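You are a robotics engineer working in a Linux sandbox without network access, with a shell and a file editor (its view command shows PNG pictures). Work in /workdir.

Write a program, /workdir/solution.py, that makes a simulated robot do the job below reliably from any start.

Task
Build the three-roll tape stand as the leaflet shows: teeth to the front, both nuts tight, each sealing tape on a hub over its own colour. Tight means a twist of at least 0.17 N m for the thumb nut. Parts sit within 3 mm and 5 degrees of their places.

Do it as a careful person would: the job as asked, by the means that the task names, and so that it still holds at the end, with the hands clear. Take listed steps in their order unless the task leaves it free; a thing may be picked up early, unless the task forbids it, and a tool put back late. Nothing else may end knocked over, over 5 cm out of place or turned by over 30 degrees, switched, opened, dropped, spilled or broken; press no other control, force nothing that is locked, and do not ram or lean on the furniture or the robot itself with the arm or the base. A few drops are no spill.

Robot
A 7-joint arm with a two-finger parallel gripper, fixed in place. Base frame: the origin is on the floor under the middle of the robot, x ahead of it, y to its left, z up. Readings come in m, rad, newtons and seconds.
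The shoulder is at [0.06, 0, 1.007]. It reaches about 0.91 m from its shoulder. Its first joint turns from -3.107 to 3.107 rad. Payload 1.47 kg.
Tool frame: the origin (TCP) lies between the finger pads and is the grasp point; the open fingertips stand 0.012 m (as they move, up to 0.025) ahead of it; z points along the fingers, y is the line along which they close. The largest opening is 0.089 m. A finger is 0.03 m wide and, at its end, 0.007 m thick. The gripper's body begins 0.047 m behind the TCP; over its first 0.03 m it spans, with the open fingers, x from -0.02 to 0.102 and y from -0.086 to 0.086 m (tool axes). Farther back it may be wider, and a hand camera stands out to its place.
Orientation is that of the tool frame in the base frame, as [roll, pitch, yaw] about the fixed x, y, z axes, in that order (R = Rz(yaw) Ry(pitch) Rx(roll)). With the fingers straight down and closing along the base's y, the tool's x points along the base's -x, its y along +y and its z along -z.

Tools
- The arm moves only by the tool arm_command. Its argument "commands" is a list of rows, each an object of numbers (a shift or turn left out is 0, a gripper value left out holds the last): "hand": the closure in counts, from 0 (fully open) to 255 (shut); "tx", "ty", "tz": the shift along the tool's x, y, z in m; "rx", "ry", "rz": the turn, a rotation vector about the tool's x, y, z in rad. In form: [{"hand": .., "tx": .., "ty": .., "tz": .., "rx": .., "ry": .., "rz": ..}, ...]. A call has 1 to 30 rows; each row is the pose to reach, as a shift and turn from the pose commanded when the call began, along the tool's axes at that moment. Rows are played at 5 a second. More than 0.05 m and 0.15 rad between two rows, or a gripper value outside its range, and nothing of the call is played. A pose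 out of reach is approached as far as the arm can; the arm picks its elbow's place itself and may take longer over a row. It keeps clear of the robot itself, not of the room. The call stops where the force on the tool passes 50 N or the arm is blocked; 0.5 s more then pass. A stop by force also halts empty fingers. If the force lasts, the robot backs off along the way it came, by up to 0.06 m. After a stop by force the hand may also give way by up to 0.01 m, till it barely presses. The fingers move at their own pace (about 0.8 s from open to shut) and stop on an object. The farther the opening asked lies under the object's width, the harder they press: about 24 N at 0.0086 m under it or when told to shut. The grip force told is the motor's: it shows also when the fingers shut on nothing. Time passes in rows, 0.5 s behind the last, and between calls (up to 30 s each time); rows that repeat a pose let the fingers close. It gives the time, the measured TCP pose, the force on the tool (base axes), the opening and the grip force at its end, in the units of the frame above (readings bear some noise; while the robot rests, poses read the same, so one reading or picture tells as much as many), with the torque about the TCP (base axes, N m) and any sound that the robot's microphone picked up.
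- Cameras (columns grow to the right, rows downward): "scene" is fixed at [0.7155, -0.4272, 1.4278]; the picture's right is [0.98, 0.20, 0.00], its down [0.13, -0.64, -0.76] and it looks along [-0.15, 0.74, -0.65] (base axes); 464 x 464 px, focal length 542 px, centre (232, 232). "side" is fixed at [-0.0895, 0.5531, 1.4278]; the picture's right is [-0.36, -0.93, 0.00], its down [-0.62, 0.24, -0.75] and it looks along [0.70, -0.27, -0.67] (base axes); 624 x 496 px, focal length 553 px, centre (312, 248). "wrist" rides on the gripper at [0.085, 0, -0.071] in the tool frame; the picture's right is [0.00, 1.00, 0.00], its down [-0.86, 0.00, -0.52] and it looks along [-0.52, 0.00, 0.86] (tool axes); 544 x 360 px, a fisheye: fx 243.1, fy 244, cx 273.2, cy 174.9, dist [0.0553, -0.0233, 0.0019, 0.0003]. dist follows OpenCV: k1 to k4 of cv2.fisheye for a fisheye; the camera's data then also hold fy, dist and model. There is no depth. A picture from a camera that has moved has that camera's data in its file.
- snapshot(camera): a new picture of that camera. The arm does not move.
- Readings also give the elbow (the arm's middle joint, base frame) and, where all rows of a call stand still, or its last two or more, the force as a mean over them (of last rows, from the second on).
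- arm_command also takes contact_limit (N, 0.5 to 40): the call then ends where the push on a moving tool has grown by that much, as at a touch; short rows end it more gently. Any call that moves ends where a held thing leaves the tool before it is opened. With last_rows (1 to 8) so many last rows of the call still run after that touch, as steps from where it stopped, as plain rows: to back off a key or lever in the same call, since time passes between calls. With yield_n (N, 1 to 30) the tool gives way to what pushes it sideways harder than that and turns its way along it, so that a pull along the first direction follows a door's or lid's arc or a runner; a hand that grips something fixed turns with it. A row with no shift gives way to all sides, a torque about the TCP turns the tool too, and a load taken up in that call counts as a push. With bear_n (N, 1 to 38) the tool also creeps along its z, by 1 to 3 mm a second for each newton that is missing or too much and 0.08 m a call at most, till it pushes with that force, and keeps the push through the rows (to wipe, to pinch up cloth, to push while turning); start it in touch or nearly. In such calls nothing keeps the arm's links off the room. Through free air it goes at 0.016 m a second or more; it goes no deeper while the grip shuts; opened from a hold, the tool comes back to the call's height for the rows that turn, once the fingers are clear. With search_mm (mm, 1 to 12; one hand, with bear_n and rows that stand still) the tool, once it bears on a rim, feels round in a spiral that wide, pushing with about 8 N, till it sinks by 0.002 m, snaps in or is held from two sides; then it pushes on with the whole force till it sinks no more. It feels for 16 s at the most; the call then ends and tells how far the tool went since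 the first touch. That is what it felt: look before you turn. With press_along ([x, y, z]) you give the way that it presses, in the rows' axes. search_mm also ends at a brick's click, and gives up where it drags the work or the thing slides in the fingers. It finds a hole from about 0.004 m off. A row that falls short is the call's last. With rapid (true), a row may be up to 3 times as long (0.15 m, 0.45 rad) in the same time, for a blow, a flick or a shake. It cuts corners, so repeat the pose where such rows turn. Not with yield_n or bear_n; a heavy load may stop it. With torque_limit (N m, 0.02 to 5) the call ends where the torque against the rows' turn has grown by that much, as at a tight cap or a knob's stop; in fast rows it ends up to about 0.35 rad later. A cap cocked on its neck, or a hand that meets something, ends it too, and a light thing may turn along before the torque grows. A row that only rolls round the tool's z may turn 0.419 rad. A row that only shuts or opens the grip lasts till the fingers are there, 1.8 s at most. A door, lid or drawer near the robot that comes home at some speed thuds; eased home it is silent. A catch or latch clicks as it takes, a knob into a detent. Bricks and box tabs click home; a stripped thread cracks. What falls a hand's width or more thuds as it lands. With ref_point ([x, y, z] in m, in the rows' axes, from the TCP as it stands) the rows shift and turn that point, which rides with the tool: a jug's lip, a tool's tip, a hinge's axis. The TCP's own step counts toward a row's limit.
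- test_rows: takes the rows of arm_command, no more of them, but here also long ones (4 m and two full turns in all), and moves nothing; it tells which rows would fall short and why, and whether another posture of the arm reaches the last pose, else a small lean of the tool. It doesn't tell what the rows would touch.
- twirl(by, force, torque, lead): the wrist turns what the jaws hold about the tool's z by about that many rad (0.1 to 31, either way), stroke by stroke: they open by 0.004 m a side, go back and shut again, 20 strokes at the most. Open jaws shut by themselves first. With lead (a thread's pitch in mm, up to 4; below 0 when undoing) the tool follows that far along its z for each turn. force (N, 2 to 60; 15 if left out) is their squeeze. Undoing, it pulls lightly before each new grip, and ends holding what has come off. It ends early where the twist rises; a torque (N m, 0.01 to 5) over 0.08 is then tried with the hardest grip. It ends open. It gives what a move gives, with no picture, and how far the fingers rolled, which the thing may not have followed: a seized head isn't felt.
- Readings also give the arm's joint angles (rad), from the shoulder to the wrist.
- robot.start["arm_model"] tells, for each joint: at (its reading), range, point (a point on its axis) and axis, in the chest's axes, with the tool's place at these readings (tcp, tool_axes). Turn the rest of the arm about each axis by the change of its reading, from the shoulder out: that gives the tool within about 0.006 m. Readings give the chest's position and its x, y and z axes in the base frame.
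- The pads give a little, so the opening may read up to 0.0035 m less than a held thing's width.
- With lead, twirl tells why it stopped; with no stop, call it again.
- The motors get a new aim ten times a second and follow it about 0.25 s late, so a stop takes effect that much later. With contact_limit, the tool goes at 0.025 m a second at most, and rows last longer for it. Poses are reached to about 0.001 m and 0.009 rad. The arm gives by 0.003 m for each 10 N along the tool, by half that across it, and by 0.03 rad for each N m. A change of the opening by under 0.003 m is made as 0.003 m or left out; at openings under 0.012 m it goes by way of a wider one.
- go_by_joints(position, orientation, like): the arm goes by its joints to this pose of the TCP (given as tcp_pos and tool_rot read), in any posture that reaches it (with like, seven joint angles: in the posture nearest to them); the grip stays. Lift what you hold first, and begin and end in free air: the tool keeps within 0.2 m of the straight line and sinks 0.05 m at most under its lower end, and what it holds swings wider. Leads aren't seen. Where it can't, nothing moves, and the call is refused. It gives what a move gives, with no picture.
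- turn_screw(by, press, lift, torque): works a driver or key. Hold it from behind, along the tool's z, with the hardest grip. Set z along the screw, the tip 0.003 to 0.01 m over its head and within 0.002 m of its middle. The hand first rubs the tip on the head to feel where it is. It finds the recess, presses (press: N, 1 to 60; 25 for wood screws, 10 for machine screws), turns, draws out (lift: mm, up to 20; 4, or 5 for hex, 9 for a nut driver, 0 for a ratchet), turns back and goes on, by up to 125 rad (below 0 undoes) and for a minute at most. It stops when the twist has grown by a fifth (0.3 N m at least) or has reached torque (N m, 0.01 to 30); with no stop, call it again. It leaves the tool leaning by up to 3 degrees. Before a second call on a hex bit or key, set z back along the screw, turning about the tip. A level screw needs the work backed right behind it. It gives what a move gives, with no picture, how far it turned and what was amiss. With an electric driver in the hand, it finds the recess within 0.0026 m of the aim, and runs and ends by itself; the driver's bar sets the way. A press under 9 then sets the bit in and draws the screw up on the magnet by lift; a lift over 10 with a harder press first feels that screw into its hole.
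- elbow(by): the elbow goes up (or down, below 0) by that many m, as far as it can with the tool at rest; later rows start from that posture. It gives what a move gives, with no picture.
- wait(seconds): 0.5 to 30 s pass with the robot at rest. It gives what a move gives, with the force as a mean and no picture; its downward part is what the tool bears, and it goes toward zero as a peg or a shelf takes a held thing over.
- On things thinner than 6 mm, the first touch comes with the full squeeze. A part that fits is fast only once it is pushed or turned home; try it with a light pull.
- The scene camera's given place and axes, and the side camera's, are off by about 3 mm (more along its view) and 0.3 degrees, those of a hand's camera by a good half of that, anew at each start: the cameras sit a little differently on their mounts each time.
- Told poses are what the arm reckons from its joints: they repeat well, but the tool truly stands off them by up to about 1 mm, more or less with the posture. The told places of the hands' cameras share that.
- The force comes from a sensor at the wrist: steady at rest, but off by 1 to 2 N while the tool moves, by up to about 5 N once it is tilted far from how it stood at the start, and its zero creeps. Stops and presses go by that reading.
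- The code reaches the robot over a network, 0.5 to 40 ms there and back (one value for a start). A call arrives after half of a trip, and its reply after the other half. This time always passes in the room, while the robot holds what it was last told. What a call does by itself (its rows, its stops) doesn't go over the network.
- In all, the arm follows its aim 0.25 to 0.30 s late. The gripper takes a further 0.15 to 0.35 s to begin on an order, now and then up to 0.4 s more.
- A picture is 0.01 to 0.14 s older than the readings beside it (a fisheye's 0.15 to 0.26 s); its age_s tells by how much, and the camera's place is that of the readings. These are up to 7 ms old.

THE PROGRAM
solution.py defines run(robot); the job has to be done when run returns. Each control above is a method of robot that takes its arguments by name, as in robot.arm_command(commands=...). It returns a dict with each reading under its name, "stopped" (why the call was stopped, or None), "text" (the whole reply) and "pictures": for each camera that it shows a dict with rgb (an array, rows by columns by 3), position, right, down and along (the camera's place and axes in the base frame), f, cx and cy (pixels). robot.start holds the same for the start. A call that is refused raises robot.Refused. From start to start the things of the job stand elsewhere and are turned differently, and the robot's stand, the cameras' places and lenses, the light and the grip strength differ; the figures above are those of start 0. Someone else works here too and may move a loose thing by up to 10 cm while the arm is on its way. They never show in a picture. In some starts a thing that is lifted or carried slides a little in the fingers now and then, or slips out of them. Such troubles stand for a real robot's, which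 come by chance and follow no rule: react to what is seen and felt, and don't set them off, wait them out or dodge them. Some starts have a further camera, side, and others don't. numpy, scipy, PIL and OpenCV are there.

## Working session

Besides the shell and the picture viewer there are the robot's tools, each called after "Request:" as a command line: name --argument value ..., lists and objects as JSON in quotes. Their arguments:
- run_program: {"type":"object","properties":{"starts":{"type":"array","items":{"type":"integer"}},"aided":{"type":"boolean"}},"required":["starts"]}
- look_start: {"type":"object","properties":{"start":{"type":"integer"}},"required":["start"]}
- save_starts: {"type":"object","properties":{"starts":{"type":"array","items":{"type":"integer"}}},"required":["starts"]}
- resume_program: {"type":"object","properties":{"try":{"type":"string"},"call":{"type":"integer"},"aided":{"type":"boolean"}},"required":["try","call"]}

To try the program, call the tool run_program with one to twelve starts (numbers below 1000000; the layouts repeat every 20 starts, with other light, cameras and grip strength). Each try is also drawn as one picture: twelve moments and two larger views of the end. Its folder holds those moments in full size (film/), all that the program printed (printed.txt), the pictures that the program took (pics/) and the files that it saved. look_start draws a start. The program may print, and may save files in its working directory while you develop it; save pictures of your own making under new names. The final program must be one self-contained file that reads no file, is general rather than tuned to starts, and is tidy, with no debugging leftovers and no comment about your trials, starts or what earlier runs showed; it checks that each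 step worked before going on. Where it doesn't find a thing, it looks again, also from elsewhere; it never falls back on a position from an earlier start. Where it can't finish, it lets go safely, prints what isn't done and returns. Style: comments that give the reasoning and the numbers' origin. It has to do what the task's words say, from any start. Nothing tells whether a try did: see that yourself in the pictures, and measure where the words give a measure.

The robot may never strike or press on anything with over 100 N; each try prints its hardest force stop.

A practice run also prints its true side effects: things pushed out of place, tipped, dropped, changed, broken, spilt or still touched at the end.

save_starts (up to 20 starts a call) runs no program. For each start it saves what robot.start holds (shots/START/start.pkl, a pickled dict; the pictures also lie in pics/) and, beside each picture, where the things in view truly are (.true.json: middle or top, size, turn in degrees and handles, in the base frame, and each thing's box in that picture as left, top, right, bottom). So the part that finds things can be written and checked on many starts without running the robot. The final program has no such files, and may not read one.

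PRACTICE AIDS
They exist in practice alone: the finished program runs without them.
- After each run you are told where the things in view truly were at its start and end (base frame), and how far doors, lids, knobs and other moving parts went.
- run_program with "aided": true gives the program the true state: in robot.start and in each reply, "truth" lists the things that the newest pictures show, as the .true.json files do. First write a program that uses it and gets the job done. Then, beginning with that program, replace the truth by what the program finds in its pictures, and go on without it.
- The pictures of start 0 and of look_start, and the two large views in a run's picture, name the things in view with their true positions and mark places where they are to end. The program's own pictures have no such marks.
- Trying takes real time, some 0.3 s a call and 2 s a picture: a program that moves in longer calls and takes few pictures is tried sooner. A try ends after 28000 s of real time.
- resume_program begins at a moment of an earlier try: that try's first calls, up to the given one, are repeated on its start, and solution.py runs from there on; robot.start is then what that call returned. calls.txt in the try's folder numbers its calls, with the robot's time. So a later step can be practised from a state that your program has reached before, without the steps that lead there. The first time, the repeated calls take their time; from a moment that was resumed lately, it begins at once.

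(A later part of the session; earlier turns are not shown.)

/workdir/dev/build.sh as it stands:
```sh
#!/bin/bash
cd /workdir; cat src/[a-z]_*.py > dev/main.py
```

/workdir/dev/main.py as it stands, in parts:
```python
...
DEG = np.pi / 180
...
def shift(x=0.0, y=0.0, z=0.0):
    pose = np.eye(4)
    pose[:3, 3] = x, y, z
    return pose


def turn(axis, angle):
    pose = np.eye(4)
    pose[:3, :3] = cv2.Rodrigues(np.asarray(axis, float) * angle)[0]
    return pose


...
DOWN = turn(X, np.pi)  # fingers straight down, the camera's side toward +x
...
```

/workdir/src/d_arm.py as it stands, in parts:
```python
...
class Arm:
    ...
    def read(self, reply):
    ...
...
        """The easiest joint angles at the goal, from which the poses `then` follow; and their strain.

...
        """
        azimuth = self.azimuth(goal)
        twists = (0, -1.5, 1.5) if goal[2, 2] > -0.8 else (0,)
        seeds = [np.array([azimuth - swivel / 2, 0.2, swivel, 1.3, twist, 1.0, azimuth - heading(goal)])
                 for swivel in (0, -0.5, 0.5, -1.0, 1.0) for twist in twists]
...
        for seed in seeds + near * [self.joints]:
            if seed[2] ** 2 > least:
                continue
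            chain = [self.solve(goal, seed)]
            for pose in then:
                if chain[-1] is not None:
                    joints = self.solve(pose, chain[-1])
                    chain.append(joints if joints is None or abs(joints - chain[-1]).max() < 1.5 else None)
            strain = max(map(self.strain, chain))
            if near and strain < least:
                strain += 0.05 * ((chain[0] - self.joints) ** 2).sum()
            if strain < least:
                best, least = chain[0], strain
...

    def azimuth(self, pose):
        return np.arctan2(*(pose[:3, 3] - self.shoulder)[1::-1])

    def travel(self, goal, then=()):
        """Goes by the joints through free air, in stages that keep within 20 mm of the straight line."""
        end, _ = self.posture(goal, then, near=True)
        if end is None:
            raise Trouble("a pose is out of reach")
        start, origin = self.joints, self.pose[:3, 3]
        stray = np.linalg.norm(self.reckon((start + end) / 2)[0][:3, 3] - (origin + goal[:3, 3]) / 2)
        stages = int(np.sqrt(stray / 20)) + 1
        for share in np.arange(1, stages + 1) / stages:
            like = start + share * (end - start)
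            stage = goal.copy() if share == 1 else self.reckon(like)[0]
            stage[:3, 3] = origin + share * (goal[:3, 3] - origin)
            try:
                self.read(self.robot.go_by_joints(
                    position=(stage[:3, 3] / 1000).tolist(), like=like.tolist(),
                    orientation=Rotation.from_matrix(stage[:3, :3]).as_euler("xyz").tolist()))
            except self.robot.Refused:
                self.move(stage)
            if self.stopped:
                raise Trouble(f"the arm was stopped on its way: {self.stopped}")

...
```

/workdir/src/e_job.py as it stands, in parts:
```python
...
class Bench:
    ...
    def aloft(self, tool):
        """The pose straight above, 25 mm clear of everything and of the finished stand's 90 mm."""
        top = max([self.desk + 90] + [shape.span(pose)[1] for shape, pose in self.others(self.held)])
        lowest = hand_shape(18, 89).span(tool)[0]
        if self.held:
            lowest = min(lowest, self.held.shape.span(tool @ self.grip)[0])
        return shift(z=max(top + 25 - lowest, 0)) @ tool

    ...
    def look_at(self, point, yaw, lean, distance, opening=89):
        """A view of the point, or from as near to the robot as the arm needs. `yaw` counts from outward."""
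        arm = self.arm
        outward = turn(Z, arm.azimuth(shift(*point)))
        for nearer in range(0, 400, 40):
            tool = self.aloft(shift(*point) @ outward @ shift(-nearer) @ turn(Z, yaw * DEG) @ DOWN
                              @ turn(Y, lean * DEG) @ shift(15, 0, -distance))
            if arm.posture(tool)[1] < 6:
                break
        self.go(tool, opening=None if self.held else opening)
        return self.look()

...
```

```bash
                poses = [part.pose @ alike for alike in part.shape.lookalikes]
                part.pose, support = self.best_of(part, close, poses, (2, 2, 1, 0, 0, 0.02))
                part.lost = support < part.plain
            views += close
        self.holder = self.of(HOLDER)[0]
        for _ in range(2):
            nut = Part(NUT, self.base.pose)
            nut.pose, support = self.spy(nut, views, self.base.pose, 400, standing=True)
            nut.lost = support < nut.plain
            self.parts.append(nut)
        return patches, views

    def discover(self, shape, views, centre, radius):
        """Finds a thing that stands on the desk. Returns it, and the close views that confirm it."""
        part = Part(shape, centre)
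        for again in (False, True):
            if again:
                views += self.overview(True)
            part.pose, _ = self.spy(part, views, centre, radius, standing=True)
            close = self.circle(part.pose)
            part.pose, support = self.best_of(part, close, [part.pose], (5, 5, 3, 0, 0, 0.05))
            if support > 0.25:
                return part, close
        raise Trouble(f"the {shape.name} is nowhere to be seen")
E
cat > src/f_grasps.py <<'E'


# ---------------------------------------------------------------- how each part is handled

Grasp = namedtuple("Grasp", "cost pose width opening")  # the tool's pose in the part's frame
Way = namedtuple("Way", "grasp start end")              # the part's poses as taken and as put

# fitting: grasps that serve at its seat. turning: any others, to lay it down in one of the `rests`.
# looks: heights over the seat, the first for the approach. fall: from how high it drops in by itself,
# or 0 if it has to be guided all the way. release: how far the fingers have room to open there.
Handling = namedtuple("Handling", "fitting turning rests looks fall release")


def pinch(cost, at, lean, width, inset, play=14):
    """Pads that take a thing `width` thick at the origin of `at`, closing along that frame's y.

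    The camera's side faces its x and rises with `lean`. The origin lies `inset` mm inside the
    pads: from the side edge away from the camera (15 is the middle), and from their tip.
    """
    pose = at @ DOWN @ turn(Y, lean * DEG) @ shift(15 - inset[0], 0, inset[1] - tip_reach(width))
    return Grasp(cost, pose, width, width + play)


def all_round(shape, at, width):
    """Grasps from every direction about one closing line; shallow ones cost more."""
    grasps = [pinch(1 - min(side, 30 - side, tip) / 12, at @ face, lean, width, (side, tip))
              for face in ([SAME] if shape.round else [SAME, ABOUT]) for lean in range(0, 360, 15)
              for side, tip in ((15, 12), (8, 8), (22, 8), (15, 5), (3.5, 3.5), (26.5, 3.5))]
    return [grasp for grasp in grasps if separation(BODY, grasp.pose, shape, SAME) > 5]


def handlings():
    across = turn(Z, np.pi / 2)
    # A pad is 30 mm wide and so is a bay: between the plates, only the corner of a leaning pad has room.
    plate = [pinch(abs(lean) / 20, shift(0, 2, 42) @ across @ face, lean, 12, (15, 14))
             for face in (SAME, ABOUT) for lean in (0, 12, 24, 45, 58)]
    rod = [pinch(cost + abs(x) / 42, inv(TIPPED) @ shift(x), lean, 8, inset, 16) for x in BAYS
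           for cost, lean, inset in ((0, 45, (7.5, 7.5)), (0.6, 45, (4.2, 4.2)), (0.8, 15, (7, 4.2)))]
    bar = [pinch(cost, shift(z=4) @ face, lean, 20, inset) for face in (SAME, ABOUT)
           for cost, lean, inset in ((0, 25, (11, 4.8)), (0.6, 0, (15, 2.5)), (1.5, 45, (2, 2)))]
    nut = [pinch(0, SAME, 0, 24, (15, 4), 16)]
    # A hub is taken by its flange, since the barrel has to enter the tape's core.
    hub = [pinch(abs(lean - 30) / 30 + (12 - depth) / 8, shift(z=12.75), lean, 31,
                 (depth * np.sin(lean * DEG) + (1 if lean > 0 else 29), depth * np.cos(lean * DEG)))
           for lean in (30, 45, 60, -30) for depth in (12, 7)]
    # A roll turns by a right angle in the hand, which can lean 60 degrees one way and, for the
    # camera, 30 the other. The pads' corner that ends lowest goes 9 mm past the roll's axis.
    roll = [pinch((17 - height) / -10 + 1, shift(9, 0, height), 60, 58, (30, 0), 12) for height in (7, 10, 13, 16)]
    on_end = [ROLLED, inv(ROLLED)]
    return {
        PLATE: Handling(plate, all_round(PLATE, shift(0, 2, 30) @ across, 12)
                        + all_round(PLATE, shift(0, 9, 28) @ ROLLED @ turn(Y, np.pi / 2), 56),
                        [SAME, *on_end, TIPPED, inv(TIPPED)], (45, 14, 11), 0, 12),
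        ROD: Handling(rod, [grasp for x in (-50, -25, 0, 25, 50) for grasp in
                            (pinch(abs(x) / 30 + (12 - tip) / 10, inv(TIPPED) @ shift(x), lean, 8, (15, tip))
                             for lean in (0, 25) for tip in (12, 5.5, 2))],
                      [TIPPED], (45, 25, 16), 9, 8),
        BAR: Handling(bar, all_round(BAR, shift(z=4), 20) + all_round(BAR, shift(0, 3, 4) @ ROLLED, 8),
                      [SAME, TIPPED, inv(TIPPED), *on_end], (50, 25, 22), 0, 7),
        NUT: Handling(nut, all_round(NUT, SAME, 24), [SAME, TIPPED], (40, 12, 9), 0, 10),
        HUB: Handling(hub, all_round(HUB, shift(z=-2), 24) + all_round(HUB, shift(z=12.75), 31),
                      [HUB.lies[1]], (55, 38, 27), 17, 9),
        TAPE: Handling([], all_round(TAPE, SAME, 58), [], (), 0, 10),
        ROLL: Handling(roll, all_round(ROLL, SAME, 58), [], (55, 40, 22), 16, 8),
    }
E
cat > src/g_job.py <<'E'


# ---------------------------------------------------------------- picking and placing

def backed(tool, by):
    return tool @ shift(z=-by)


class Handler(Bench):
    def __init__(self, robot):
        super().__init__(robot)
        self.handling = handlings()
        self.grasp = None

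    def room(self, tool, grasp, part):
        """How many mm the hand keeps from the desk and from all parts but this one."""
        hand = hand_shape(grasp.width, grasp.opening)
        room = hand.span(tool)[0] - self.desk
        for shape, pose in self.others(part):
            if room > 0:
                room = min(room, separation(hand, tool, shape, pose))
        return room

    def easiest(self, part, poses, grasp, bound, fall=0):
        """Of the part's poses, the one where the grasp leaves the hand most room and the arm most ease."""
        ranked = []
        for pose in poses:
            tool = pose @ grasp.pose
            if tool[2, 2] < -np.cos(68 * DEG) and abs(tool[2, 1]) < 0.72:
                room = self.room(shift(z=fall) @ tool, grasp, part)
                if room > 0:
                    ranked.append((max(10 - room, 0) / 20 + max(2 - room, 0) / 2 + 3 * abs(tool[2, 1]), pose))
        best, least = None, bound
        for cost, pose in sorted(ranked, key=lambda entry: entry[0]):
            if cost < least:
                tool = pose @ grasp.pose
                cost += self.arm.posture(self.aloft(tool), [tool], bound=least - cost)[1]
            if cost < least:
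                best, least = pose, cost
        return best, least

    def choose(self, part, grasps, ends, fall=0):
        """The best way to take the part where it lies and put it at one of the ends, or None."""
        starts = [part.pose @ alike for alike in part.shape.symmetries]
        best, least = None, 30.0
        for grasp in sorted(grasps, key=lambda grasp: grasp.cost):
            start, taking = self.easiest(part, starts, grasp, least - grasp.cost)
            if start is not None:
                end, putting = self.easiest(part, ends, grasp, least - grasp.cost - taking, fall)
                if end is not None:
                    best, least = Way(grasp, start, end), grasp.cost + taking + putting
        return best

    def places(self, part):
        """Lists of free poses to lay the part down in, the most useful attitude first."""
        if part.shape in (TAPE, ROLL):
            free = [self.holder.pose @ pose for pose in RAIL_PLACES]
            return [[pose @ yaw for pose in free if self.fits_in(part, shift(z=12) @ pose, 3) for yaw in yaws(20)]]
        # What lies between the things that stand on the desk is desk too.
        corners = np.vstack([place(pose, shape.corners)[:, :2] for shape, pose in self.others(part)])
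        rim = ConvexHull(corners).equations
        spots = []
        for x, y in itertools.product(*map(np.arange, corners.min(0), corners.max(0), (20, 20))):
            reach = np.hypot(*(x, y) - self.arm.shoulder[:2])
            if (rim @ (x, y, 1)).max() < -30 and 300 < reach < 640:
                room = min(shape.clearance(place(inv(pose), [(x, y, self.desk + 3)]))
                           for shape, pose in self.others(part))
                spots.append((min(room, 80) - abs(reach - 450) / 10, shift(x, y, self.desk)))
        chosen = []
        for _, pose in sorted(spots, key=lambda entry: -entry[0]):
            if len(chosen) < 3 and all(apart(pose, other) > 50 for other in chosen):
                chosen.append(pose)
        lists = [[at @ shift(z=-part.shape.span(rest)[0]) @ yaw @ rest for at in chosen for yaw in yaws(30)]
                 for rest in self.handling[part.shape].rests]
        return [[pose for pose in poses if self.fits_in(part, pose, 8)
                 and separation(part.shape, pose, BASE, self.base.pose) > 8] for poses in lists]

    def tool_for(self, pose):
        return pose @ inv(self.grip)

    def holds(self):
        """Whether the part is still between the fingers; if not, it counts as lost."""
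        self.arm.rest()
        if self.held and self.arm.width < 0.35 * self.grasp.width:
            self.held.pose = self.arm.pose @ self.grip
            self.held.lost, self.held = True, None
        return self.held is not None

    def regrip(self, view):
        """Refits the held part, which may have slid and turned in the plane of the pads."""
        if not self.holds():
            raise Trouble("a part slipped out of the fingers")
        part, held = self.held, view.tool @ self.grip
        fits = []
        for x, z in [(0, 0), *itertools.product((-8, -4, 0, 4, 8), (-1, 3, 7, 11, 15))]:
            slid = np.hypot(x, z)
            spread = (2, 1, 2, 0.005, 0.04, 0.01) if slid else (1, 1, 1, 0.005, 0.01, 0.01)
            pose, support = refine([view], part.shape, view.tool @ shift(x, 0, z) @ self.grip, spread, axes=view.tool)
            fits.append((support - (0.04 + 0.002 * slid if slid else 0), pose))
        merit, pose = max(fits, key=lambda fit: fit[0])
        part.pose = pose if merit > 0.22 else held
        self.grip = inv(view.tool) @ part.pose

    def pick(self, part, way):
        arm, grasp = self.arm, way.grasp
        part.pose = way.start
        self.go(shift(z=10) @ backed(part.pose @ grasp.pose, 60), [part.pose @ grasp.pose], grasp.opening)
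        first = self.look()
        self.track(part, [first], 5)
        arm.move(shift(z=5) @ backed(part.pose @ grasp.pose, 25))
        second = self.look()
        self.track(part, [second], 3)
        self.track(part, [first, second])
        part.lost = True  # until the fingers have it
        if arm.feel(part.pose @ grasp.pose, 6) > 4:
            arm.move(backed(arm.aim, 30))
            raise Trouble(f"the fingers met something at the {part.shape.name}")
        arm.jaws(0)
        if not -5 < arm.width - grasp.width < 3:  # the pads give by up to 3.5 mm
            arm.jaws(grasp.opening)
            raise Trouble(f"the fingers missed the {part.shape.name}")
        self.held, self.grasp, self.grip = part, grasp, inv(arm.pose) @ part.pose
        part.lost = False
        arm.move(shift(z=15) @ arm.aim, 5)
        self.rise()
        self.regrip(self.look())

    def carry(self, end, above):
        """Brings the held part over its end pose."""
        last, goal = self.tool_for(end), self.tool_for(shift(z=above) @ end)
        if self.held.shape is ROLL and self.grip[2, 2] < -0.3:
            # The hub is loose in the roll, but with upright fingers its flange stays on top however the wrist spins.
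            upright = spot(goal) @ turn(Z, heading(goal)) @ DOWN
            if self.arm.posture(self.aloft(upright), [goal, last])[1] < 30:
                self.rise()
                self.arm.travel(self.aloft(upright), [goal, last])
                return self.arm.move(goal)
        self.go(goal, [last])

    def let_go(self):
        part, arm = self.held, self.arm
        part.pose, part.lost = arm.pose @ self.grip, True  # until it has been seen at rest
        arm.jaws(self.grasp.width + self.handling[part.shape].release)
        self.held = None
        arm.move(shift(z=20) @ arm.aim, 10)
        arm.move(shift(z=30) @ arm.aim)

    def lay(self, end):
        self.carry(end, 25)
        self.regrip(self.look())
        self.arm.move(self.tool_for(shift(z=10) @ end), 10)
        self.arm.feel(self.tool_for(shift(z=-2) @ end), 3)
        self.let_go()

    def shunt(self, part):
        """Lays the part down in the open, in an attitude from which it can be fitted or turned further."""
        for ends in self.places(part):
            way = self.choose(part, self.handling[part.shape].turning, ends)
            if way:
                self.pick(part, way)
                return self.lay(way.end)
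        raise Trouble(f"the {part.shape.name} can't be taken where it lies")

    def set_aside(self):
        """Lays down what the fingers hold, as it is held."""
        part = self.held
        grasp = self.grasp._replace(pose=inv(self.grip))
        for ends in self.places(part):
            end, _ = self.easiest(part, ends, grasp, 30.0, fall=4)
            if end is not None:
                return self.lay(end)
        self.arm.feel(shift(z=self.desk - part.shape.span(self.arm.pose @ self.grip)[0]) @ self.arm.pose)
        self.let_go()

    def offer(self, target, seat):
        """Lines the held part up over its seat by what the camera sees and lowers it. Tells if it got there."""
        arm, handling = self.arm, self.handling[self.held.shape]
        self.carry(target.pose @ seat, handling.looks[0])
        for height in handling.looks[1:]:
            view = self.look()
            self.regrip(view)
            self.track(target, [view], 2 if target is self.base else 4)
            arm.move(self.tool_for(shift(z=height) @ target.pose @ seat), 15)
        goal = self.tool_for(target.pose @ seat)
        arm.feel(shift(z=-1.5) @ goal)
        if not handling.fall and arm.pose[2, 3] - goal[2, 3] > 2 and self.holds():
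            arm.play([arm.aim] * 3, bear_n=6, search_mm=3, press_along=(-arm.pose[2, :3]).tolist())
        return arm.pose[2, 3] - goal[2, 3] < max(handling.fall, 2.5)

    def transfer(self, part, target, seats):
        """Takes the part to one of the seats on the target or, if no grasp serves for that, a step nearer."""
        handling = self.handling[part.shape]
        way = self.choose(part, handling.fitting, [target.pose @ seat for seat in seats], handling.fall or 2)
        if not way:
            return self.shunt(part)
        seat = inv(target.pose) @ way.end
        self.pick(part, way)
        for _ in range(4):
            try:
                if self.offer(target, seat):
                    break
            except Trouble:
                if not (target.lost and self.holds()):
                    raise
                self.find(target)
        else:
            raise Trouble(f"the {part.shape.name} doesn't go in")
        self.let_go()
        self.confirm(part, target, seat)

    def confirm(self, part, target, seat):
        """Looks whether the part sits; unless it clearly does, it stays lost, to be looked at from all round."""
        view = self.look()
        part.pose = target.pose @ seat
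        self.track(target, [view])
        part.pose = target.pose @ seat
        poses = [shift(z=height) @ part.pose for height in (0, 4, 8)]
        pose, support = self.best_of(part, [view], poses, (1, 1, 2, 0.02, 0.02, 0.01))
        part.lost = support < part.plain or not sits(part.shape, pose, part.pose)


def sits(shape, pose, seat):
    """Inside the task's 3 mm and 5 degrees by what the camera may err; and fully down."""
    step, angle = shape.offset(seat, pose)
    return np.linalg.norm(step) < 2.6 and abs(step[2]) < 1.6 and angle < 3.5 * DEG


# ---------------------------------------------------------------- the job

NUT_SEATS = [shift(x, STUD_Y, POST_TOP + 15) for x in (-STUD_X, STUD_X)]  # on the 8 mm bar
THREAD = 5.0  # a nut slips down its stud till this far over its seat; the pitch is 0.8 mm


class Job(Handler):
    def __init__(self, robot):
        super().__init__(robot)
        self.tapes = []      # from the left bay to the right
        self.spare = {}      # for each roll, the hub that is in it
        self.inspected = False

    def match_colours(self, patches, views):
        """Pairs tapes and patches so that their hues agree best."""
        face = 22 * Shape.spokes(Z, 24) + 12 * Z
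        tapes = self.of(TAPE)
        tints = {tape: unit(sum(view.tint(place(tape.pose, face)) for view in views)) for tape in tapes}
        self.tapes = max(itertools.permutations(tapes),
                         key=lambda order: sum(tints[tape] @ unit(patch) for tape, patch in zip(order, patches)))

    def draw_base(self):
        """Draws the base nearer if the wrist would have to go beyond 690 mm; it reaches 724."""
        arm, base = self.arm, self.base
        # The wrist is over the studs, and 135 mm to the right of a roll, for which the hand leans.
        spots = [(x, STUD_Y, 0) for x in (-STUD_X, STUD_X)] + [(SLOTS[0], 0, 0), (BAYS[2] + 135, AXLE_Y, 0)]

        def farthest(pose):
            return np.linalg.norm((place(pose, spots) - arm.shoulder)[:, :2], axis=1).max()

        if farthest(base.pose) < 690 or self.on_base():
            return False
        points = np.vstack([place(pose, shape.points) for shape, pose in self.others(base)])
        points[:, 2] = self.desk + 10

        def cost(step):
            pose = base.pose @ nudge(step)
            return (np.hypot(*step[:2]) + 100 * abs(step[5])
                    + 5 * max(35 - BASE.clearance(place(inv(pose), points)), 0))

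        ticks = range(-120, 121, 15)
        steps = [(x, y, 0, 0, 0, yaw * DEG) for x in ticks for y in ticks for yaw in range(-45, 46, 15)]
        goal = base.pose @ nudge(min((step for step in steps if farthest(base.pose @ nudge(step)) < 680), key=cost))
        # The fingers go into the two middle slots and take the 29 mm between them.
        grasps = [pinch(lean / 20, shift(z=BASE_TOP) @ turn(Z, yaw * DEG), lean, 29, (15, 6 - lean / 4), 6)
                  for yaw in (90, -90) for lean in (0, 10)]
        way = self.choose(base, grasps, [goal])
        if not way:
            raise Trouble("the base is out of reach")
        grasp = way.grasp.pose
        self.go(shift(z=70) @ base.pose @ grasp, [base.pose @ grasp, goal @ grasp], 35)
        self.track(base, [self.look()], 5)
        arm.move(shift(z=15) @ base.pose @ grasp)
        base.lost = True
        if arm.feel(base.pose @ grasp) > 3:
            raise Trouble("the fingers missed the base's slots")
        arm.jaws(0)
        try:
            arm.move(shift(z=6) @ arm.aim, 2)
            arm.move(shift(z=6) @ goal @ grasp, 8)
            arm.move(goal @ grasp, 2)
        finally:
            arm.jaws(35)
            base.pose = arm.pose @ inv(grasp)
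        arm.move(shift(z=70) @ arm.aim)
        self.track(base, [self.look()], 5)
        return True

    def tighten(self, nut, seat):
        """Runs the nut down its thread, then turns on in steps till the wrist reads a clear excess of twist."""
        arm = self.arm
        # The fingertips cover the nut's upper 5.5 mm, which keeps them over the bar's blade.
        grasp = pinch(0, shift(z=7), 0, 24, (15, 5.5)).pose
        axis = shift(z=nut.pose[2, 3] - (self.base.pose @ seat)[2, 3]) @ seat
        axis = min((axis @ yaw for yaw in yaws(30)), key=lambda pose: arm.posture(self.base.pose @ pose @ grasp)[1]
                   + abs(np.sin((heading(self.base.pose @ pose) - arm.azimuth(nut.pose)) / 2)))
        self.go(shift(z=30) @ self.base.pose @ axis @ grasp, [self.base.pose @ axis @ grasp], 36)
        view = self.look()
        self.track(self.base, [view])
        self.track(nut, [view])
        nut.lost = True
        if arm.feel(self.base.pose @ axis @ grasp) > 3:
            raise Trouble("the fingers met something at the thumb nut")
        for _ in range(5):
            arm.read(arm.robot.twirl(by=31, torque=0.2, lead=0.8))
            if arm.stopped:
                break
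        twists = [0.0]
        if arm.stopped and "twist" in arm.stopped:
            arm.rest()
            zero = arm.torque[2]
            arm.jaws(0)
            # The twist grows by about 0.03 N m a step and reads to 0.02; the fingers slip near 0.35.
            while len(twists) < 9 and min(twists[-2:]) < 0.23:
                arm.play([arm.aim @ turn(Z, 0.025 * k) for k in (1, 2, 3)])
                twists.append(arm.torque[2] - zero)
        arm.jaws(34)
        arm.move(shift(z=45) @ arm.aim)
        nut.tight = max(twists) > 0.2
        self.confirm(nut, self.base, seat)

    def fit_roll(self, tape, x):
        """One move toward the tape's seat: onto the rails, then a hub into it, then both into the stand."""
        if tape.shape is ROLL:
            # The flange goes to the right, with the tape and flange together centred in the bay.
            return self.transfer(tape, self.base, [shift(x - 0.75, AXLE_Y, AXLE_Z) @ TIPPED])
        if abs(tape.pose[2, 2]) < 0.995 or abs(tape.pose[2, 3] - self.desk - 37) > 3:
            return self.shunt(tape)
        tape.pose = spot(tape.pose)
        hub = min(self.of(HUB), key=lambda hub: apart(hub.pose, tape.pose) + 1000 * hub.lost)
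        if hub.lost:
            self.find(hub)
        if not sits(HUB, hub.pose, tape.pose):
            self.transfer(hub, tape, yaws(20))
        if not hub.lost and sits(HUB, hub.pose, tape.pose):
            self.parts.remove(hub)
            tape.shape = ROLL

    def find_roll(self, tape):
        """Finds a tape that was on its hub, and sees whether it still is."""
        tape.shape = TAPE
        if not any(hub.lost for hub in self.of(HUB)):
            self.parts.append(Part(HUB, tape.pose, lost=True))
        hub = next(hub for hub in self.of(HUB) if hub.lost)
        views = self.find(tape)
        poses = [tape.pose @ flip @ shift(z=out) for flip in TAPE.flips for out in (0, 4, 8, 14)]
        pose, support = self.best_of(hub, views, poses, (1, 1, 2, 0.01, 0.01, 0.01))
        hub.pose = tape.pose
        if support > 0.5 and pose[2, 2] > -0.2:
            self.parts.remove(hub)
            tape.shape = ROLL
            tape.pose = settled(ROLL, tape.pose @ (SAME if pose[:3, 2] @ tape.pose[:3, 2] > 0 else DOWN))

    def inspect(self):
        """Looks the stand over from all round; what doesn't show where it should counts as lost."""
        views = self.circle(self.base.pose, 140)
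        self.track(self.base, views)
        for part in self.on_base():
            part.pose, support = self.best_of(part, views, [part.pose], (1, 1, 1, 0.01, 0.01, 0.01))
            part.lost = support < 0.75 * part.plain
        self.inspected = True

    def sitting(self, shape, seat):
        return next((part for part in self.of(shape)
                     if not part.lost and sits(shape, part.pose, self.base.pose @ seat)), None)

    def missing(self):
        """The leaflet's steps that aren't done, in order, each with the action that furthers it."""
        steps, taken = [], []

        def fit(shape, seats):
            free = [part for part in self.of(shape) if part not in taken]
            self.transfer(free[0], self.base, seats)

        rod_seats = [shift(0, ROD_Y, ROD_Z) @ yaw @ TIPPED for yaw in yaws(180)]
        for shape, seats in [*((PLATE, [shift(x, 0, SLOT_FLOOR)]) for x in SLOTS),
                             (ROD, rod_seats), (BAR, [shift(0, STUD_Y, POST_TOP)])]:
            taken.append(self.sitting(shape, seats[0]))
            if not taken[-1]:
                steps.append((f"fitting a {shape.name}", functools.partial(fit, shape, seats)))
        for seat in NUT_SEATS:
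            heights = [self.sitting(NUT, shift(z=height) @ seat) for height in (0, THREAD / 2, THREAD)]
            nut = next(filter(None, heights), None)
            taken.append(nut)
            if not nut:
                seats = [shift(z=THREAD) @ seat @ yaw for yaw in yaws(30)]
                steps.append(("fitting a thumb nut", functools.partial(fit, NUT, seats)))
            elif not (nut.tight and heights[0]):
                steps.append(("tightening a thumb nut", functools.partial(self.tighten, nut, seat)))
        for tape, x in zip(self.tapes, BAYS):
            if tape is not self.sitting(ROLL, shift(x - 0.75, AXLE_Y, AXLE_Z) @ TIPPED):
                steps.append(("fitting a roll of tape", functools.partial(self.fit_roll, tape, x)))
        return steps

    def advance(self):
        """Makes one move toward the finished stand. Returns False once there is none left."""
        if self.holds():
            self.set_aside()
        for part in list(self.parts):
            if part.lost and part.shape is ROLL:
                self.find_roll(part)
            elif part.lost and part.shape is not HUB:  # a hub may be hidden under its tape for now
                self.find(part)
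        if self.draw_base():
            return True
        steps = self.missing()
        if steps:
            self.inspected = False
            steps[0][1]()
        elif self.inspected:
            return False
        else:
            self.inspect()
        return True

    def build(self):
        self.match_colours(*self.survey())
        troubles = 0
        for _ in range(60):  # 18 moves if all goes well
            try:
                if not self.advance():
                    return
            except (Trouble, self.arm.robot.Refused) as trouble:
                print(f"Trying again: {trouble}")
                troubles += 1
                if troubles > 15:
                    break


def run(robot):
    job = Job(robot)
    try:
        job.build()
    except (Trouble, robot.Refused) as trouble:
        print(f"Giving up: {trouble}")
    try:
        if job.holds():
            job.set_aside()
        job.rise()
    except (Trouble, robot.Refused) as trouble:
        print(f"The hand could not be cleared: {trouble}")
    left = [name for name, _ in job.missing()] if job.tapes else ["everything"]
    print("Not done: " + ", ".join(left) if left else "The tape stand is built.")
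E
python3 - <<'E'
p='/workdir/src/d_arm.py'
s=open(p).read()
s=s.replace("def posture(self, goal, then=(), near=False):","def posture(self, goal, then=(), near=False, bound=np.inf):")
s=s.replace("        best, least = None, np.inf\n        for seed in","        best, least = None, bound\n        for seed in")
s=s.replace("        With `near`, the way from the present angles counts as well.","        With `near`, the way from the present angles counts as well. A strain over `bound` is of no interest.")
s=s.replace("        return best, least\n\n    def azimuth","        return best, np.inf if best is None else least\n\n    def azimuth")
open(p,'w').write(s)
E
cat > dev/rec.py <<'E'
"""Development recorder: keeps every view, fit and call of a run, and logs the job's decisions."""
import sys,pickle,json,time,contextlib,traceback
import numpy as np
LOG={'views':[],'fits':[],'calls':[],'spies':[],'states':[]}
NAMES={'base':'tape stand base','tape on its hub':'sealing tape'}
def truth_near(M,part,pose=None):
    c=part.shape.corners;c=M.place(part.pose if pose is None else pose,(c.min(0)+c.max(0))/2)
    L=[t for d in [k[2] for k in LOG['calls'] if k[0]=='snapshot'][-1:] for t in d.get('truth',[]) if t['name']==NAMES.get(part.shape.name,part.shape.name)]
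    if not L: return ''
    t=min(L,key=lambda t:np.linalg.norm(np.array(t['centre'])*1000-c))
    return f"err {(c-np.array(t['centre'])*1000).round(0)} tilt {t['tilt']}"
def g6(M,a,b): return (M.gap(a,b)*[1,1,1,1e3,1e3,1e3]).round(1)
def install(M,robot):
    np.set_printoptions(precision=1,suppress=True,linewidth=200)
    t0=time.time()
    def say(*a): print(f"[{len(LOG['calls'])} v{len(LOG['views'])-1} {time.time()-t0:.0f}s]",*a)
    init=M.View.__init__
    def vinit(s,picture,tool,width,mount):
        init(s,picture,tool,width,mount); s.n=len(LOG['views'])
        LOG['views'].append(dict(picture=picture,tool=tool.copy(),width=width,mount=mount.copy()))
    M.View.__init__=vinit
    ref=M.refine;last=[0]
    def refine(views,shape,pose,*a,**k):
        p,q=ref(views,shape,pose,*a,**k);last[0]=q
        return p,q
    M.refine=refine
    def keep(views,part,pose,q): LOG['fits'].append(dict(views=[v.n for v in views],shape=part.shape.name,after=pose.copy(),support=q,mount=views[0].mount.copy()))
    def state(s): return dict(parts=[(p.shape.name,p.pose.copy(),p.lost) for p in s.parts],desk=s.desk,mount=s.arm.mount.copy(),call=len(LOG['calls']))
    def wrap(cls,name):
        f=getattr(cls,name)
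        def deco(g): setattr(cls,name,lambda s,*a,**k:g(f,s,*a,**k))
        return deco
    @wrap(M.Bench,'refit')
    def _(f,s,part,views,*a):
        b=part.pose;r=f(s,part,views,*a);keep(views,part,part.pose,last[0])
        say('  refit',part.shape.name,g6(M,b,part.pose),'%.2f'%last[0],'' if r else 'WEAK '+truth_near(M,part));return r
    @wrap(M.Bench,'best_of')
    def _(f,s,part,views,poses,*a):
        p,q=f(s,part,views,poses,*a);keep(views,part,p,q)
        say('  best',part.shape.name,p[:3,3].round(0),'up',p[2,:3].round(2).tolist(),'d',g6(M,part.pose,p) if M.apart(p,part.pose)<12 else '','%.2f'%q,truth_near(M,part,p));return p,q
    @wrap(M.Bench,'spy')
    def _(f,s,part,views,centre,radius,standing=False):
        LOG['spies'].append(dict(state(s),shape=part.shape.name,pose=part.pose.copy(),views=[v.n for v in views],centre=centre.copy(),radius=radius,standing=standing,index=s.parts.index(part) if part in s.parts else None))
        p,q=f(s,part,views,centre,radius,standing);say('spy',len(LOG['spies'])-1,part.shape.name,p[:3,3].round(0),'%.2f'%q,truth_near(M,part,p));return p,q
    @wrap(M.Handler,'regrip')
    def _(f,s,view):
        b=s.grip;f(s,view);p=s.held;q=ref([view],p.shape,p.pose,(.1,.1,.1,0,0,0),reaches=(1.5,))[1];keep([view],p,p.pose,q)
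        d=(M.gap(np.eye(4),s.grip@M.inv(b))*[1,1,1,1e3,1e3,1e3]).round(1)
        say('  held',p.shape.name,d,'%.2f'%q,'w%.1f'%s.arm.width,truth_near(M,p),'SLID' if np.linalg.norm(d[:3])>2.5 else '')
    @wrap(M.Handler,'choose')
    def _(f,s,part,*a):
        w=f(s,part,*a)
        say('choose',part.shape.name,w and ('cost %.1f w%d lean %.0f/%.0f room %.1f'%(w.grasp.cost,w.grasp.width,*[np.degrees(np.arcsin((p@w.grasp.pose)[2,0])) for p in (w.start,w.end)],s.room(w.start@w.grasp.pose,w.grasp,part)),w.end[:3,3].round().tolist(),w.end[2,:3].round(1).tolist()));return w
    @wrap(M.Arm,'feel')
    def _(f,s,*a):
        n=len(LOG['calls']);r=f(s,*a);say('  feel left %.1f'%r,'calls',len(LOG['calls'])-n,s.force);return r
    @wrap(M.Handler,'offer')
    def _(f,s,target,seat):
        r=f(s,target,seat);say('  offer',r,s.held and g6(M,target.pose@seat,s.arm.pose@s.grip));return r
    @wrap(M.Job,'advance')
    def _(f,s):
        LOG['states'].append(state(s));say('ADVANCE',[n for n,_ in s.missing()][:1],[p.shape.name for p in s.parts if p.lost]);return f(s)
    @wrap(M.Job,'tighten')
    def _(f,s,nut,seat):
        n=len(LOG['calls']);f(s,nut,seat)
        say('  tight',nut.tight,[(c[2]['fingers rolled'],c[2]['stopped']) for c in LOG['calls'][n:] if c[0]=='twirl'],[c[2]['wrist_torque'][2] for c in LOG['calls'][n:] if c[0]=='arm_command' and c[1]['commands'][-1]['rz']==.075])
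    return say
class Spy:
    def __init__(s,r): s.r=r; s.start=r.start; s.Refused=r.Refused
    def __getattr__(s,n):
        def f(**k):
            try: d=getattr(s.r,n)(**k)
            except s.r.Refused as e:
                LOG['calls'].append((n,k,{'refused':str(e)},len(LOG['views'])));print('REFUSED',n,e,k if n!='arm_command' else '');raise
            LOG['calls'].append((n,k,{a:b for a,b in d.items() if a not in('pictures','text')},len(LOG['views'])))
            for a in set(d)-KNOWN:
                if not a.startswith('stopped in'): print('NEWKEY',len(LOG['calls']),n,a,d[a])
            if d.get('stopped') and 'contact_limit' not in k and n!='twirl': print('   STOP',len(LOG['calls']),n,d['stopped'][:90])
            return d
        return f
KNOWN={'taken','stopped','text','t','tcp_pos','tool_rot','ft_force','wrist_torque','width','grasp_force','joint angles','elbow','chest position','chest axes','pictures','truth','mean force','fingers rolled','strokes',"joints allow a turn about the tool's z of",'the tool went since the first touch'}
def main(M,robot,hook=None):
    out=open('log.txt','w',buffering=1)
    try:
        with contextlib.redirect_stdout(out):
            say=install(M,robot)
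            if hook: hook(M,say)
            M.run(Spy(robot))
    except Exception as e:
        traceback.print_exc(file=out);print('FAILED',repr(e))
    finally:
        pickle.dump(LOG,open('log.pkl','wb'));out.close()
        print(open('log.txt').read().splitlines()[-1][:200])
E
cat > dev/wrap.py <<'E'
import sys
sys.path.insert(0,'/workdir/dev')
import rec,main
def run(robot): rec.main(main,robot)
E
cp dev/wrap.py solution.py; dev/build.sh; cd dev; python3 - <<'E'
import time
from main import *
t=time.time();H=handlings();print(time.time()-t,{k.name:(len(h.fitting),len(h.turning)) for k,h in H.items()})
for sh in (PLATE,ROD,BAR,NUT,HUB,TAPE): print(sh.name,len(attitudes(sh,False)),len(attitudes(sh,True)))
for g in H[PLATE].turning[::80]: print(g.width,g.pose[:3,1].round(2),g.pose[:3,2].round(2))
print([g.cost for g in H[ROLL].fitting]); g=H[ROLL].fitting[0];print((TIPPED@g.pose).round(2))
E
```

```text
0.23527884483337402 {'cheek plate': (10, 435), 'guide rod': (9, 30), 'tear bar': (6, 298), 'thumb nut': (1, 144), 'roll hub': (8, 288), 'sealing tape': (0, 144), 'tape on its hub': (4, 144)}
cheek plate 474 11376
guide rod 90 1350
tear bar 636 15264
thumb nut 25 96
roll hub 74 192
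sealing tape 34 165
12 [ 1. -0.  0.] [ 0. -0. -1.]
12 [ 1. -0.  0.] [ 0.   -0.87 -0.5 ]
12 [-1.  0.  0.] [ 0. -0.  1.]
56 [ 0. -0. -1.] [0.87 0.5  0.  ]
56 [0. 0. 1.] [-1.  0.  0.]
56 [0. 0. 1.] [ 0.97  0.26 -0.  ]
[0.0, 0.30000000000000004, 0.6, 0.9]
[[ 0.87  0.   -0.5   4.93]
 [ 0.   -1.   -0.   -0.  ]
 [-0.5   0.   -0.87 17.41]
 [ 0.    0.    0.    1.  ]]
```

Request:
run_program --starts '[23]' --aided true

```text
start 23: the program ran to its end; ended at 81 s after 53 calls; force stops 0; side effects: none; picture: runs/018_start23/film.png
truly, at the start (base frame, m): tape stand base middle [0.504, -0.159, 0.769], turned -15.0 degrees; cheek plate middle [0.531, 0.169, 0.764], turned -89.0 degrees; cheek plate middle [0.532, 0.133, 0.764], turned -89.0 degrees; cheek plate middle [0.533, 0.097, 0.764], turned 91.0 degrees; cheek plate middle [0.534, 0.061, 0.764], turned -89.0 degrees; sealing tape middle [0.43, -0.429, 0.767], turned -86.0 degrees; roll hub middle [0.335, -0.361, 0.756], turned -86.0 degrees; sealing tape middle [0.52, -0.424, 0.767], turned -86.0 degrees; roll hub middle [0.425, -0.355, 0.756], turned -86.0 degrees; sealing tape middle [0.34, -0.435, 0.767], turned -86.0 degrees; roll hub middle [0.515, -0.35, 0.756], turned -86.0 degrees; guide rod middle [0.35, 0.114, 0.75], turned -91.0 degrees; tear bar middle [0.3, 0.114, 0.754], turned -91.0 degrees; thumb nut middle [0.327, -0.151, 0.737], turned -135.0 degrees; thumb nut middle [0.297, -0.201, 0.737], turned -124.0 degrees; bar holder middle [0.322, 0.114, 0.74], turned -91.0 degrees
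truly, at the end (base frame, m): tape stand base middle [0.504, -0.159, 0.769], turned -15.0 degrees; cheek plate middle [0.531, 0.169, 0.764], turned -89.0 degrees; cheek plate middle [0.532, 0.133, 0.764], turned -89.0 degrees; cheek plate middle [0.533, 0.097, 0.764], turned 91.0 degrees; cheek plate middle [0.534, 0.061, 0.764], turned -89.0 degrees; sealing tape middle [0.43, -0.429, 0.767], turned -86.0 degrees; roll hub middle [0.335, -0.361, 0.756], turned -86.0 degrees; sealing tape middle [0.52, -0.424, 0.767], turned -86.0 degrees; roll hub middle [0.425, -0.355, 0.756], turned -86.0 degrees; sealing tape middle [0.34, -0.435, 0.767], turned -86.0 degrees; roll hub middle [0.515, -0.35, 0.756], turned -86.0 degrees; guide rod middle [0.35, 0.114, 0.75], turned -91.0 degrees; tear bar middle [0.3, 0.114, 0.754], turned -91.0 degrees; thumb nut middle [0.327, -0.151, 0.737], turned -135.0 degrees; thumb nut middle [0.297, -0.201, 0.737], turned -124.0 degrees; bar holder middle [0.322, 0.114, 0.74], turned -91.0 degrees
truly, parts that move: teal mailer right inner wall turns from 90 (shut) to 0 (open) degrees: 0 at the start, 0 to 0 on the way, 0 at the end
Not done: everything
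```

```bash
cd /workdir && cat $(ls -d runs/* | tail -1)/log.txt | cut -c1-190 | head -120
```

```text
[15 v2 9s]   best base [ 508. -159.  725.] up [0.0, 0.0, 1.0] d  0.72 err [ 4. -0. -4.] tilt 0
[15 v2 9s] spy 0 base [ 508. -159.  725.] 0.72 err [ 4. -0. -4.] tilt 0
[32 v5 17s]   best base [ 506. -161.  726.] up [0.0, 0.0, 1.0] d [-1.2 -2.5  0.4  0.   0.  -0.5] 0.53 err [ 2. -2. -4.] tilt 0
[32 v5 22s]   best plate rack [533. 114. 729.] up [0.0, 0.0, 1.0] d  0.55 
[32 v5 22s] spy 1 plate rack [533. 114. 729.] 0.55 
[44 v8 31s]   best plate rack [533. 115. 729.] up [0.0, 0.0, 1.0] d [-0.5  0.1 -0.2  0.   0.   2.6] 0.55 
[44 v8 31s]   best cheek plate [532. 169. 735.] up [0.0, 0.0, 1.0] d [-0.1  0.1 -0.2  0.   0.  -0.2] 0.70 err [ 1. -0. -1.] tilt 0
[44 v8 31s]   best cheek plate [533. 133. 735.] up [0.0, 0.0, 1.0] d [-0.  -0.  -0.2  0.   0.  -0.5] 0.66 err [ 1. -0. -1.] tilt 0
[44 v8 31s]   best cheek plate [533.  96. 735.] up [0.0, 0.0, 1.0] d [   0.1   -0.1    0.     0.     0.  3141.5] 0.66 err [ 0. -1. -1.] tilt 0
[44 v8 31s]   best cheek plate [534.  60. 735.] up [0.0, 0.0, 1.0] d [ 0.1  0.   0.3  0.   0.  -1.8] 0.66 err [ 0. -1. -1.] tilt 0
[44 v8 37s]   best rest of rod and bar [323. 113. 730.] up [0.0, 0.0, 1.0] d  0.64 
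[44 v8 37s] spy 2 rest of rod and bar [323. 113. 730.] 0.64 
REFUSED go_by_joints it found no way there; nothing moved {'position': [0.1556178784316881, 0.04157017952292361, 0.8725642742265254], 'like': [1.4965735677522505, -0.9355536488438965, 0.528,
NEWKEY 52 arm_command out of reach, approached as far as the arm can row 3 (row 3: the arm would meet the robot's body; short by 0.006 m and 0.035 rad)
Giving up: the arm fell short
Not done: everything
```

```bash
cd /workdir && python3 - <<'E'
p='/workdir/src/d_arm.py'
s=open(p).read()
s=s.replace('''        azimuth = self.azimuth(goal)
        twists =''','''        azimuth = self.azimuth(goal)
        # The fingers and the wrist, 250 mm behind them, have to keep off the robot's own column.
        if min(self.reach(pose @ shift(z=-back)) for pose in (goal, *then) for back in (0, 250)) < 190:
            return None, np.inf
        twists =''')
s=s.replace('''    def travel(self''','''    def reach(self, pose):
        return np.linalg.norm((pose[:3, 3] - self.shoulder)[:2])

    def travel(self''')
open(p,'w').write(s)
p='/workdir/src/e_job.py'
s=open(p).read()
s=s.replace('''"""A view of the point, or from as near to the robot as the arm needs. `yaw` counts from outward."""
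        arm = self.arm
        outward = turn(Z, arm.azimuth(shift(*point)))
        for nearer in range(0, 400, 40):
            tool = self.aloft(shift(*point) @ outward @ shift(-nearer) @ turn(Z, yaw * DEG) @ DOWN
                              @ turn(Y, lean * DEG) @ shift(15, 0, -distance))
''','''"""A view of the point, shifted in or out if the arm needs it. `yaw` counts from outward."""
        arm = self.arm
        outward = shift(*point) @ turn(Z, arm.azimuth(shift(*point)))
        for shifted in np.arange(0, 400, 40) * (1 if arm.reach(outward) < 500 else -1):
            tool = self.aloft(outward @ shift(shifted) @ turn(Z, yaw * DEG) @ DOWN
                              @ turn(Y, lean * DEG) @ shift(15, 0, -distance))
''')
open(p,'w').write(s)
p='/workdir/src/g_job.py'
s=open(p).read()
s=s.replace("reach = np.hypot(*(x, y) - self.arm.shoulder[:2])","reach = self.arm.reach(shift(x, y))")
open(p,'w').write(s)
E
dev/build.sh
```

```text
(no output)
```

Request:
run_program --starts '[23]' --aided true

```text
start 23: the program ran to its end; ended at 979 s after 498 calls; force stops 1, the hardest at 54 N; side effects: none; picture: runs/019_start23/film.png
truly, at the start (base frame, m): tape stand base middle [0.504, -0.159, 0.769], turned -15.0 degrees; cheek plate middle [0.531, 0.169, 0.764], turned -89.0 degrees; cheek plate middle [0.532, 0.133, 0.764], turned -89.0 degrees; cheek plate middle [0.533, 0.097, 0.764], turned 91.0 degrees; cheek plate middle [0.534, 0.061, 0.764], turned -89.0 degrees; sealing tape middle [0.43, -0.429, 0.767], turned -86.0 degrees; roll hub middle [0.335, -0.361, 0.756], turned -86.0 degrees; sealing tape middle [0.52, -0.424, 0.767], turned -86.0 degrees; roll hub middle [0.425, -0.355, 0.756], turned -86.0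 degrees; sealing tape middle [0.34, -0.435, 0.767], turned -86.0 degrees; roll hub middle [0.515, -0.35, 0.756], turned -86.0 degrees; guide rod middle [0.35, 0.114, 0.75], turned -91.0 degrees; tear bar middle [0.3, 0.114, 0.754], turned -91.0 degrees; thumb nut middle [0.327, -0.151, 0.737], turned -135.0 degrees; thumb nut middle [0.297, -0.201, 0.737], turned -124.0 degrees; bar holder middle [0.322, 0.114, 0.74], turned -91.0 degrees
truly, at the end (base frame, m): tape stand base middle [0.504, -0.159, 0.769], turned -16.0 degrees; cheek plate middle [0.444, -0.142, 0.772], turned -16.0 degrees; cheek plate middle [0.484, -0.153, 0.772], turned -16.0 degrees; cheek plate middle [0.524, -0.164, 0.772], turned -16.0 degrees; cheek plate middle [0.564, -0.176, 0.772], turned -16.0 degrees; sealing tape middle [0.429, -0.429, 0.767], turned -86.0 degrees; roll hub middle [0.336, -0.361, 0.756], turned -86.0 degrees; sealing tape middle [0.52, -0.424, 0.767], turned -86.0 degrees; roll hub middle [0.429, -0.429, 0.767], turned 47.0 degrees; sealing tape middle [0.34, -0.435, 0.767], turned -86.0 degrees; roll hub middle [0.515, -0.35, 0.756], turned -86.0 degrees; guide rod middle [0.496, -0.179, 0.782], turned -16.0 degrees; tear bar middle [0.491, -0.207, 0.796], turned -16.0 degrees; thumb nut middle [0.575, -0.231, 0.803], turned 95.0 degrees; thumb nut middle [0.405, -0.183, 0.803], turned 74.0 degrees; roll holder middle [0.428, -0.401, 0.742], turned -86.0 degrees
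truly, parts that move: teal mailer right inner wall turns from 90 (shut) to 0 (open) degrees: 0 at the start, 0 to 0 on the way, 0 at the end
Not done: fitting a roll of tape, fitting a roll of tape, fitting a roll of tape
```

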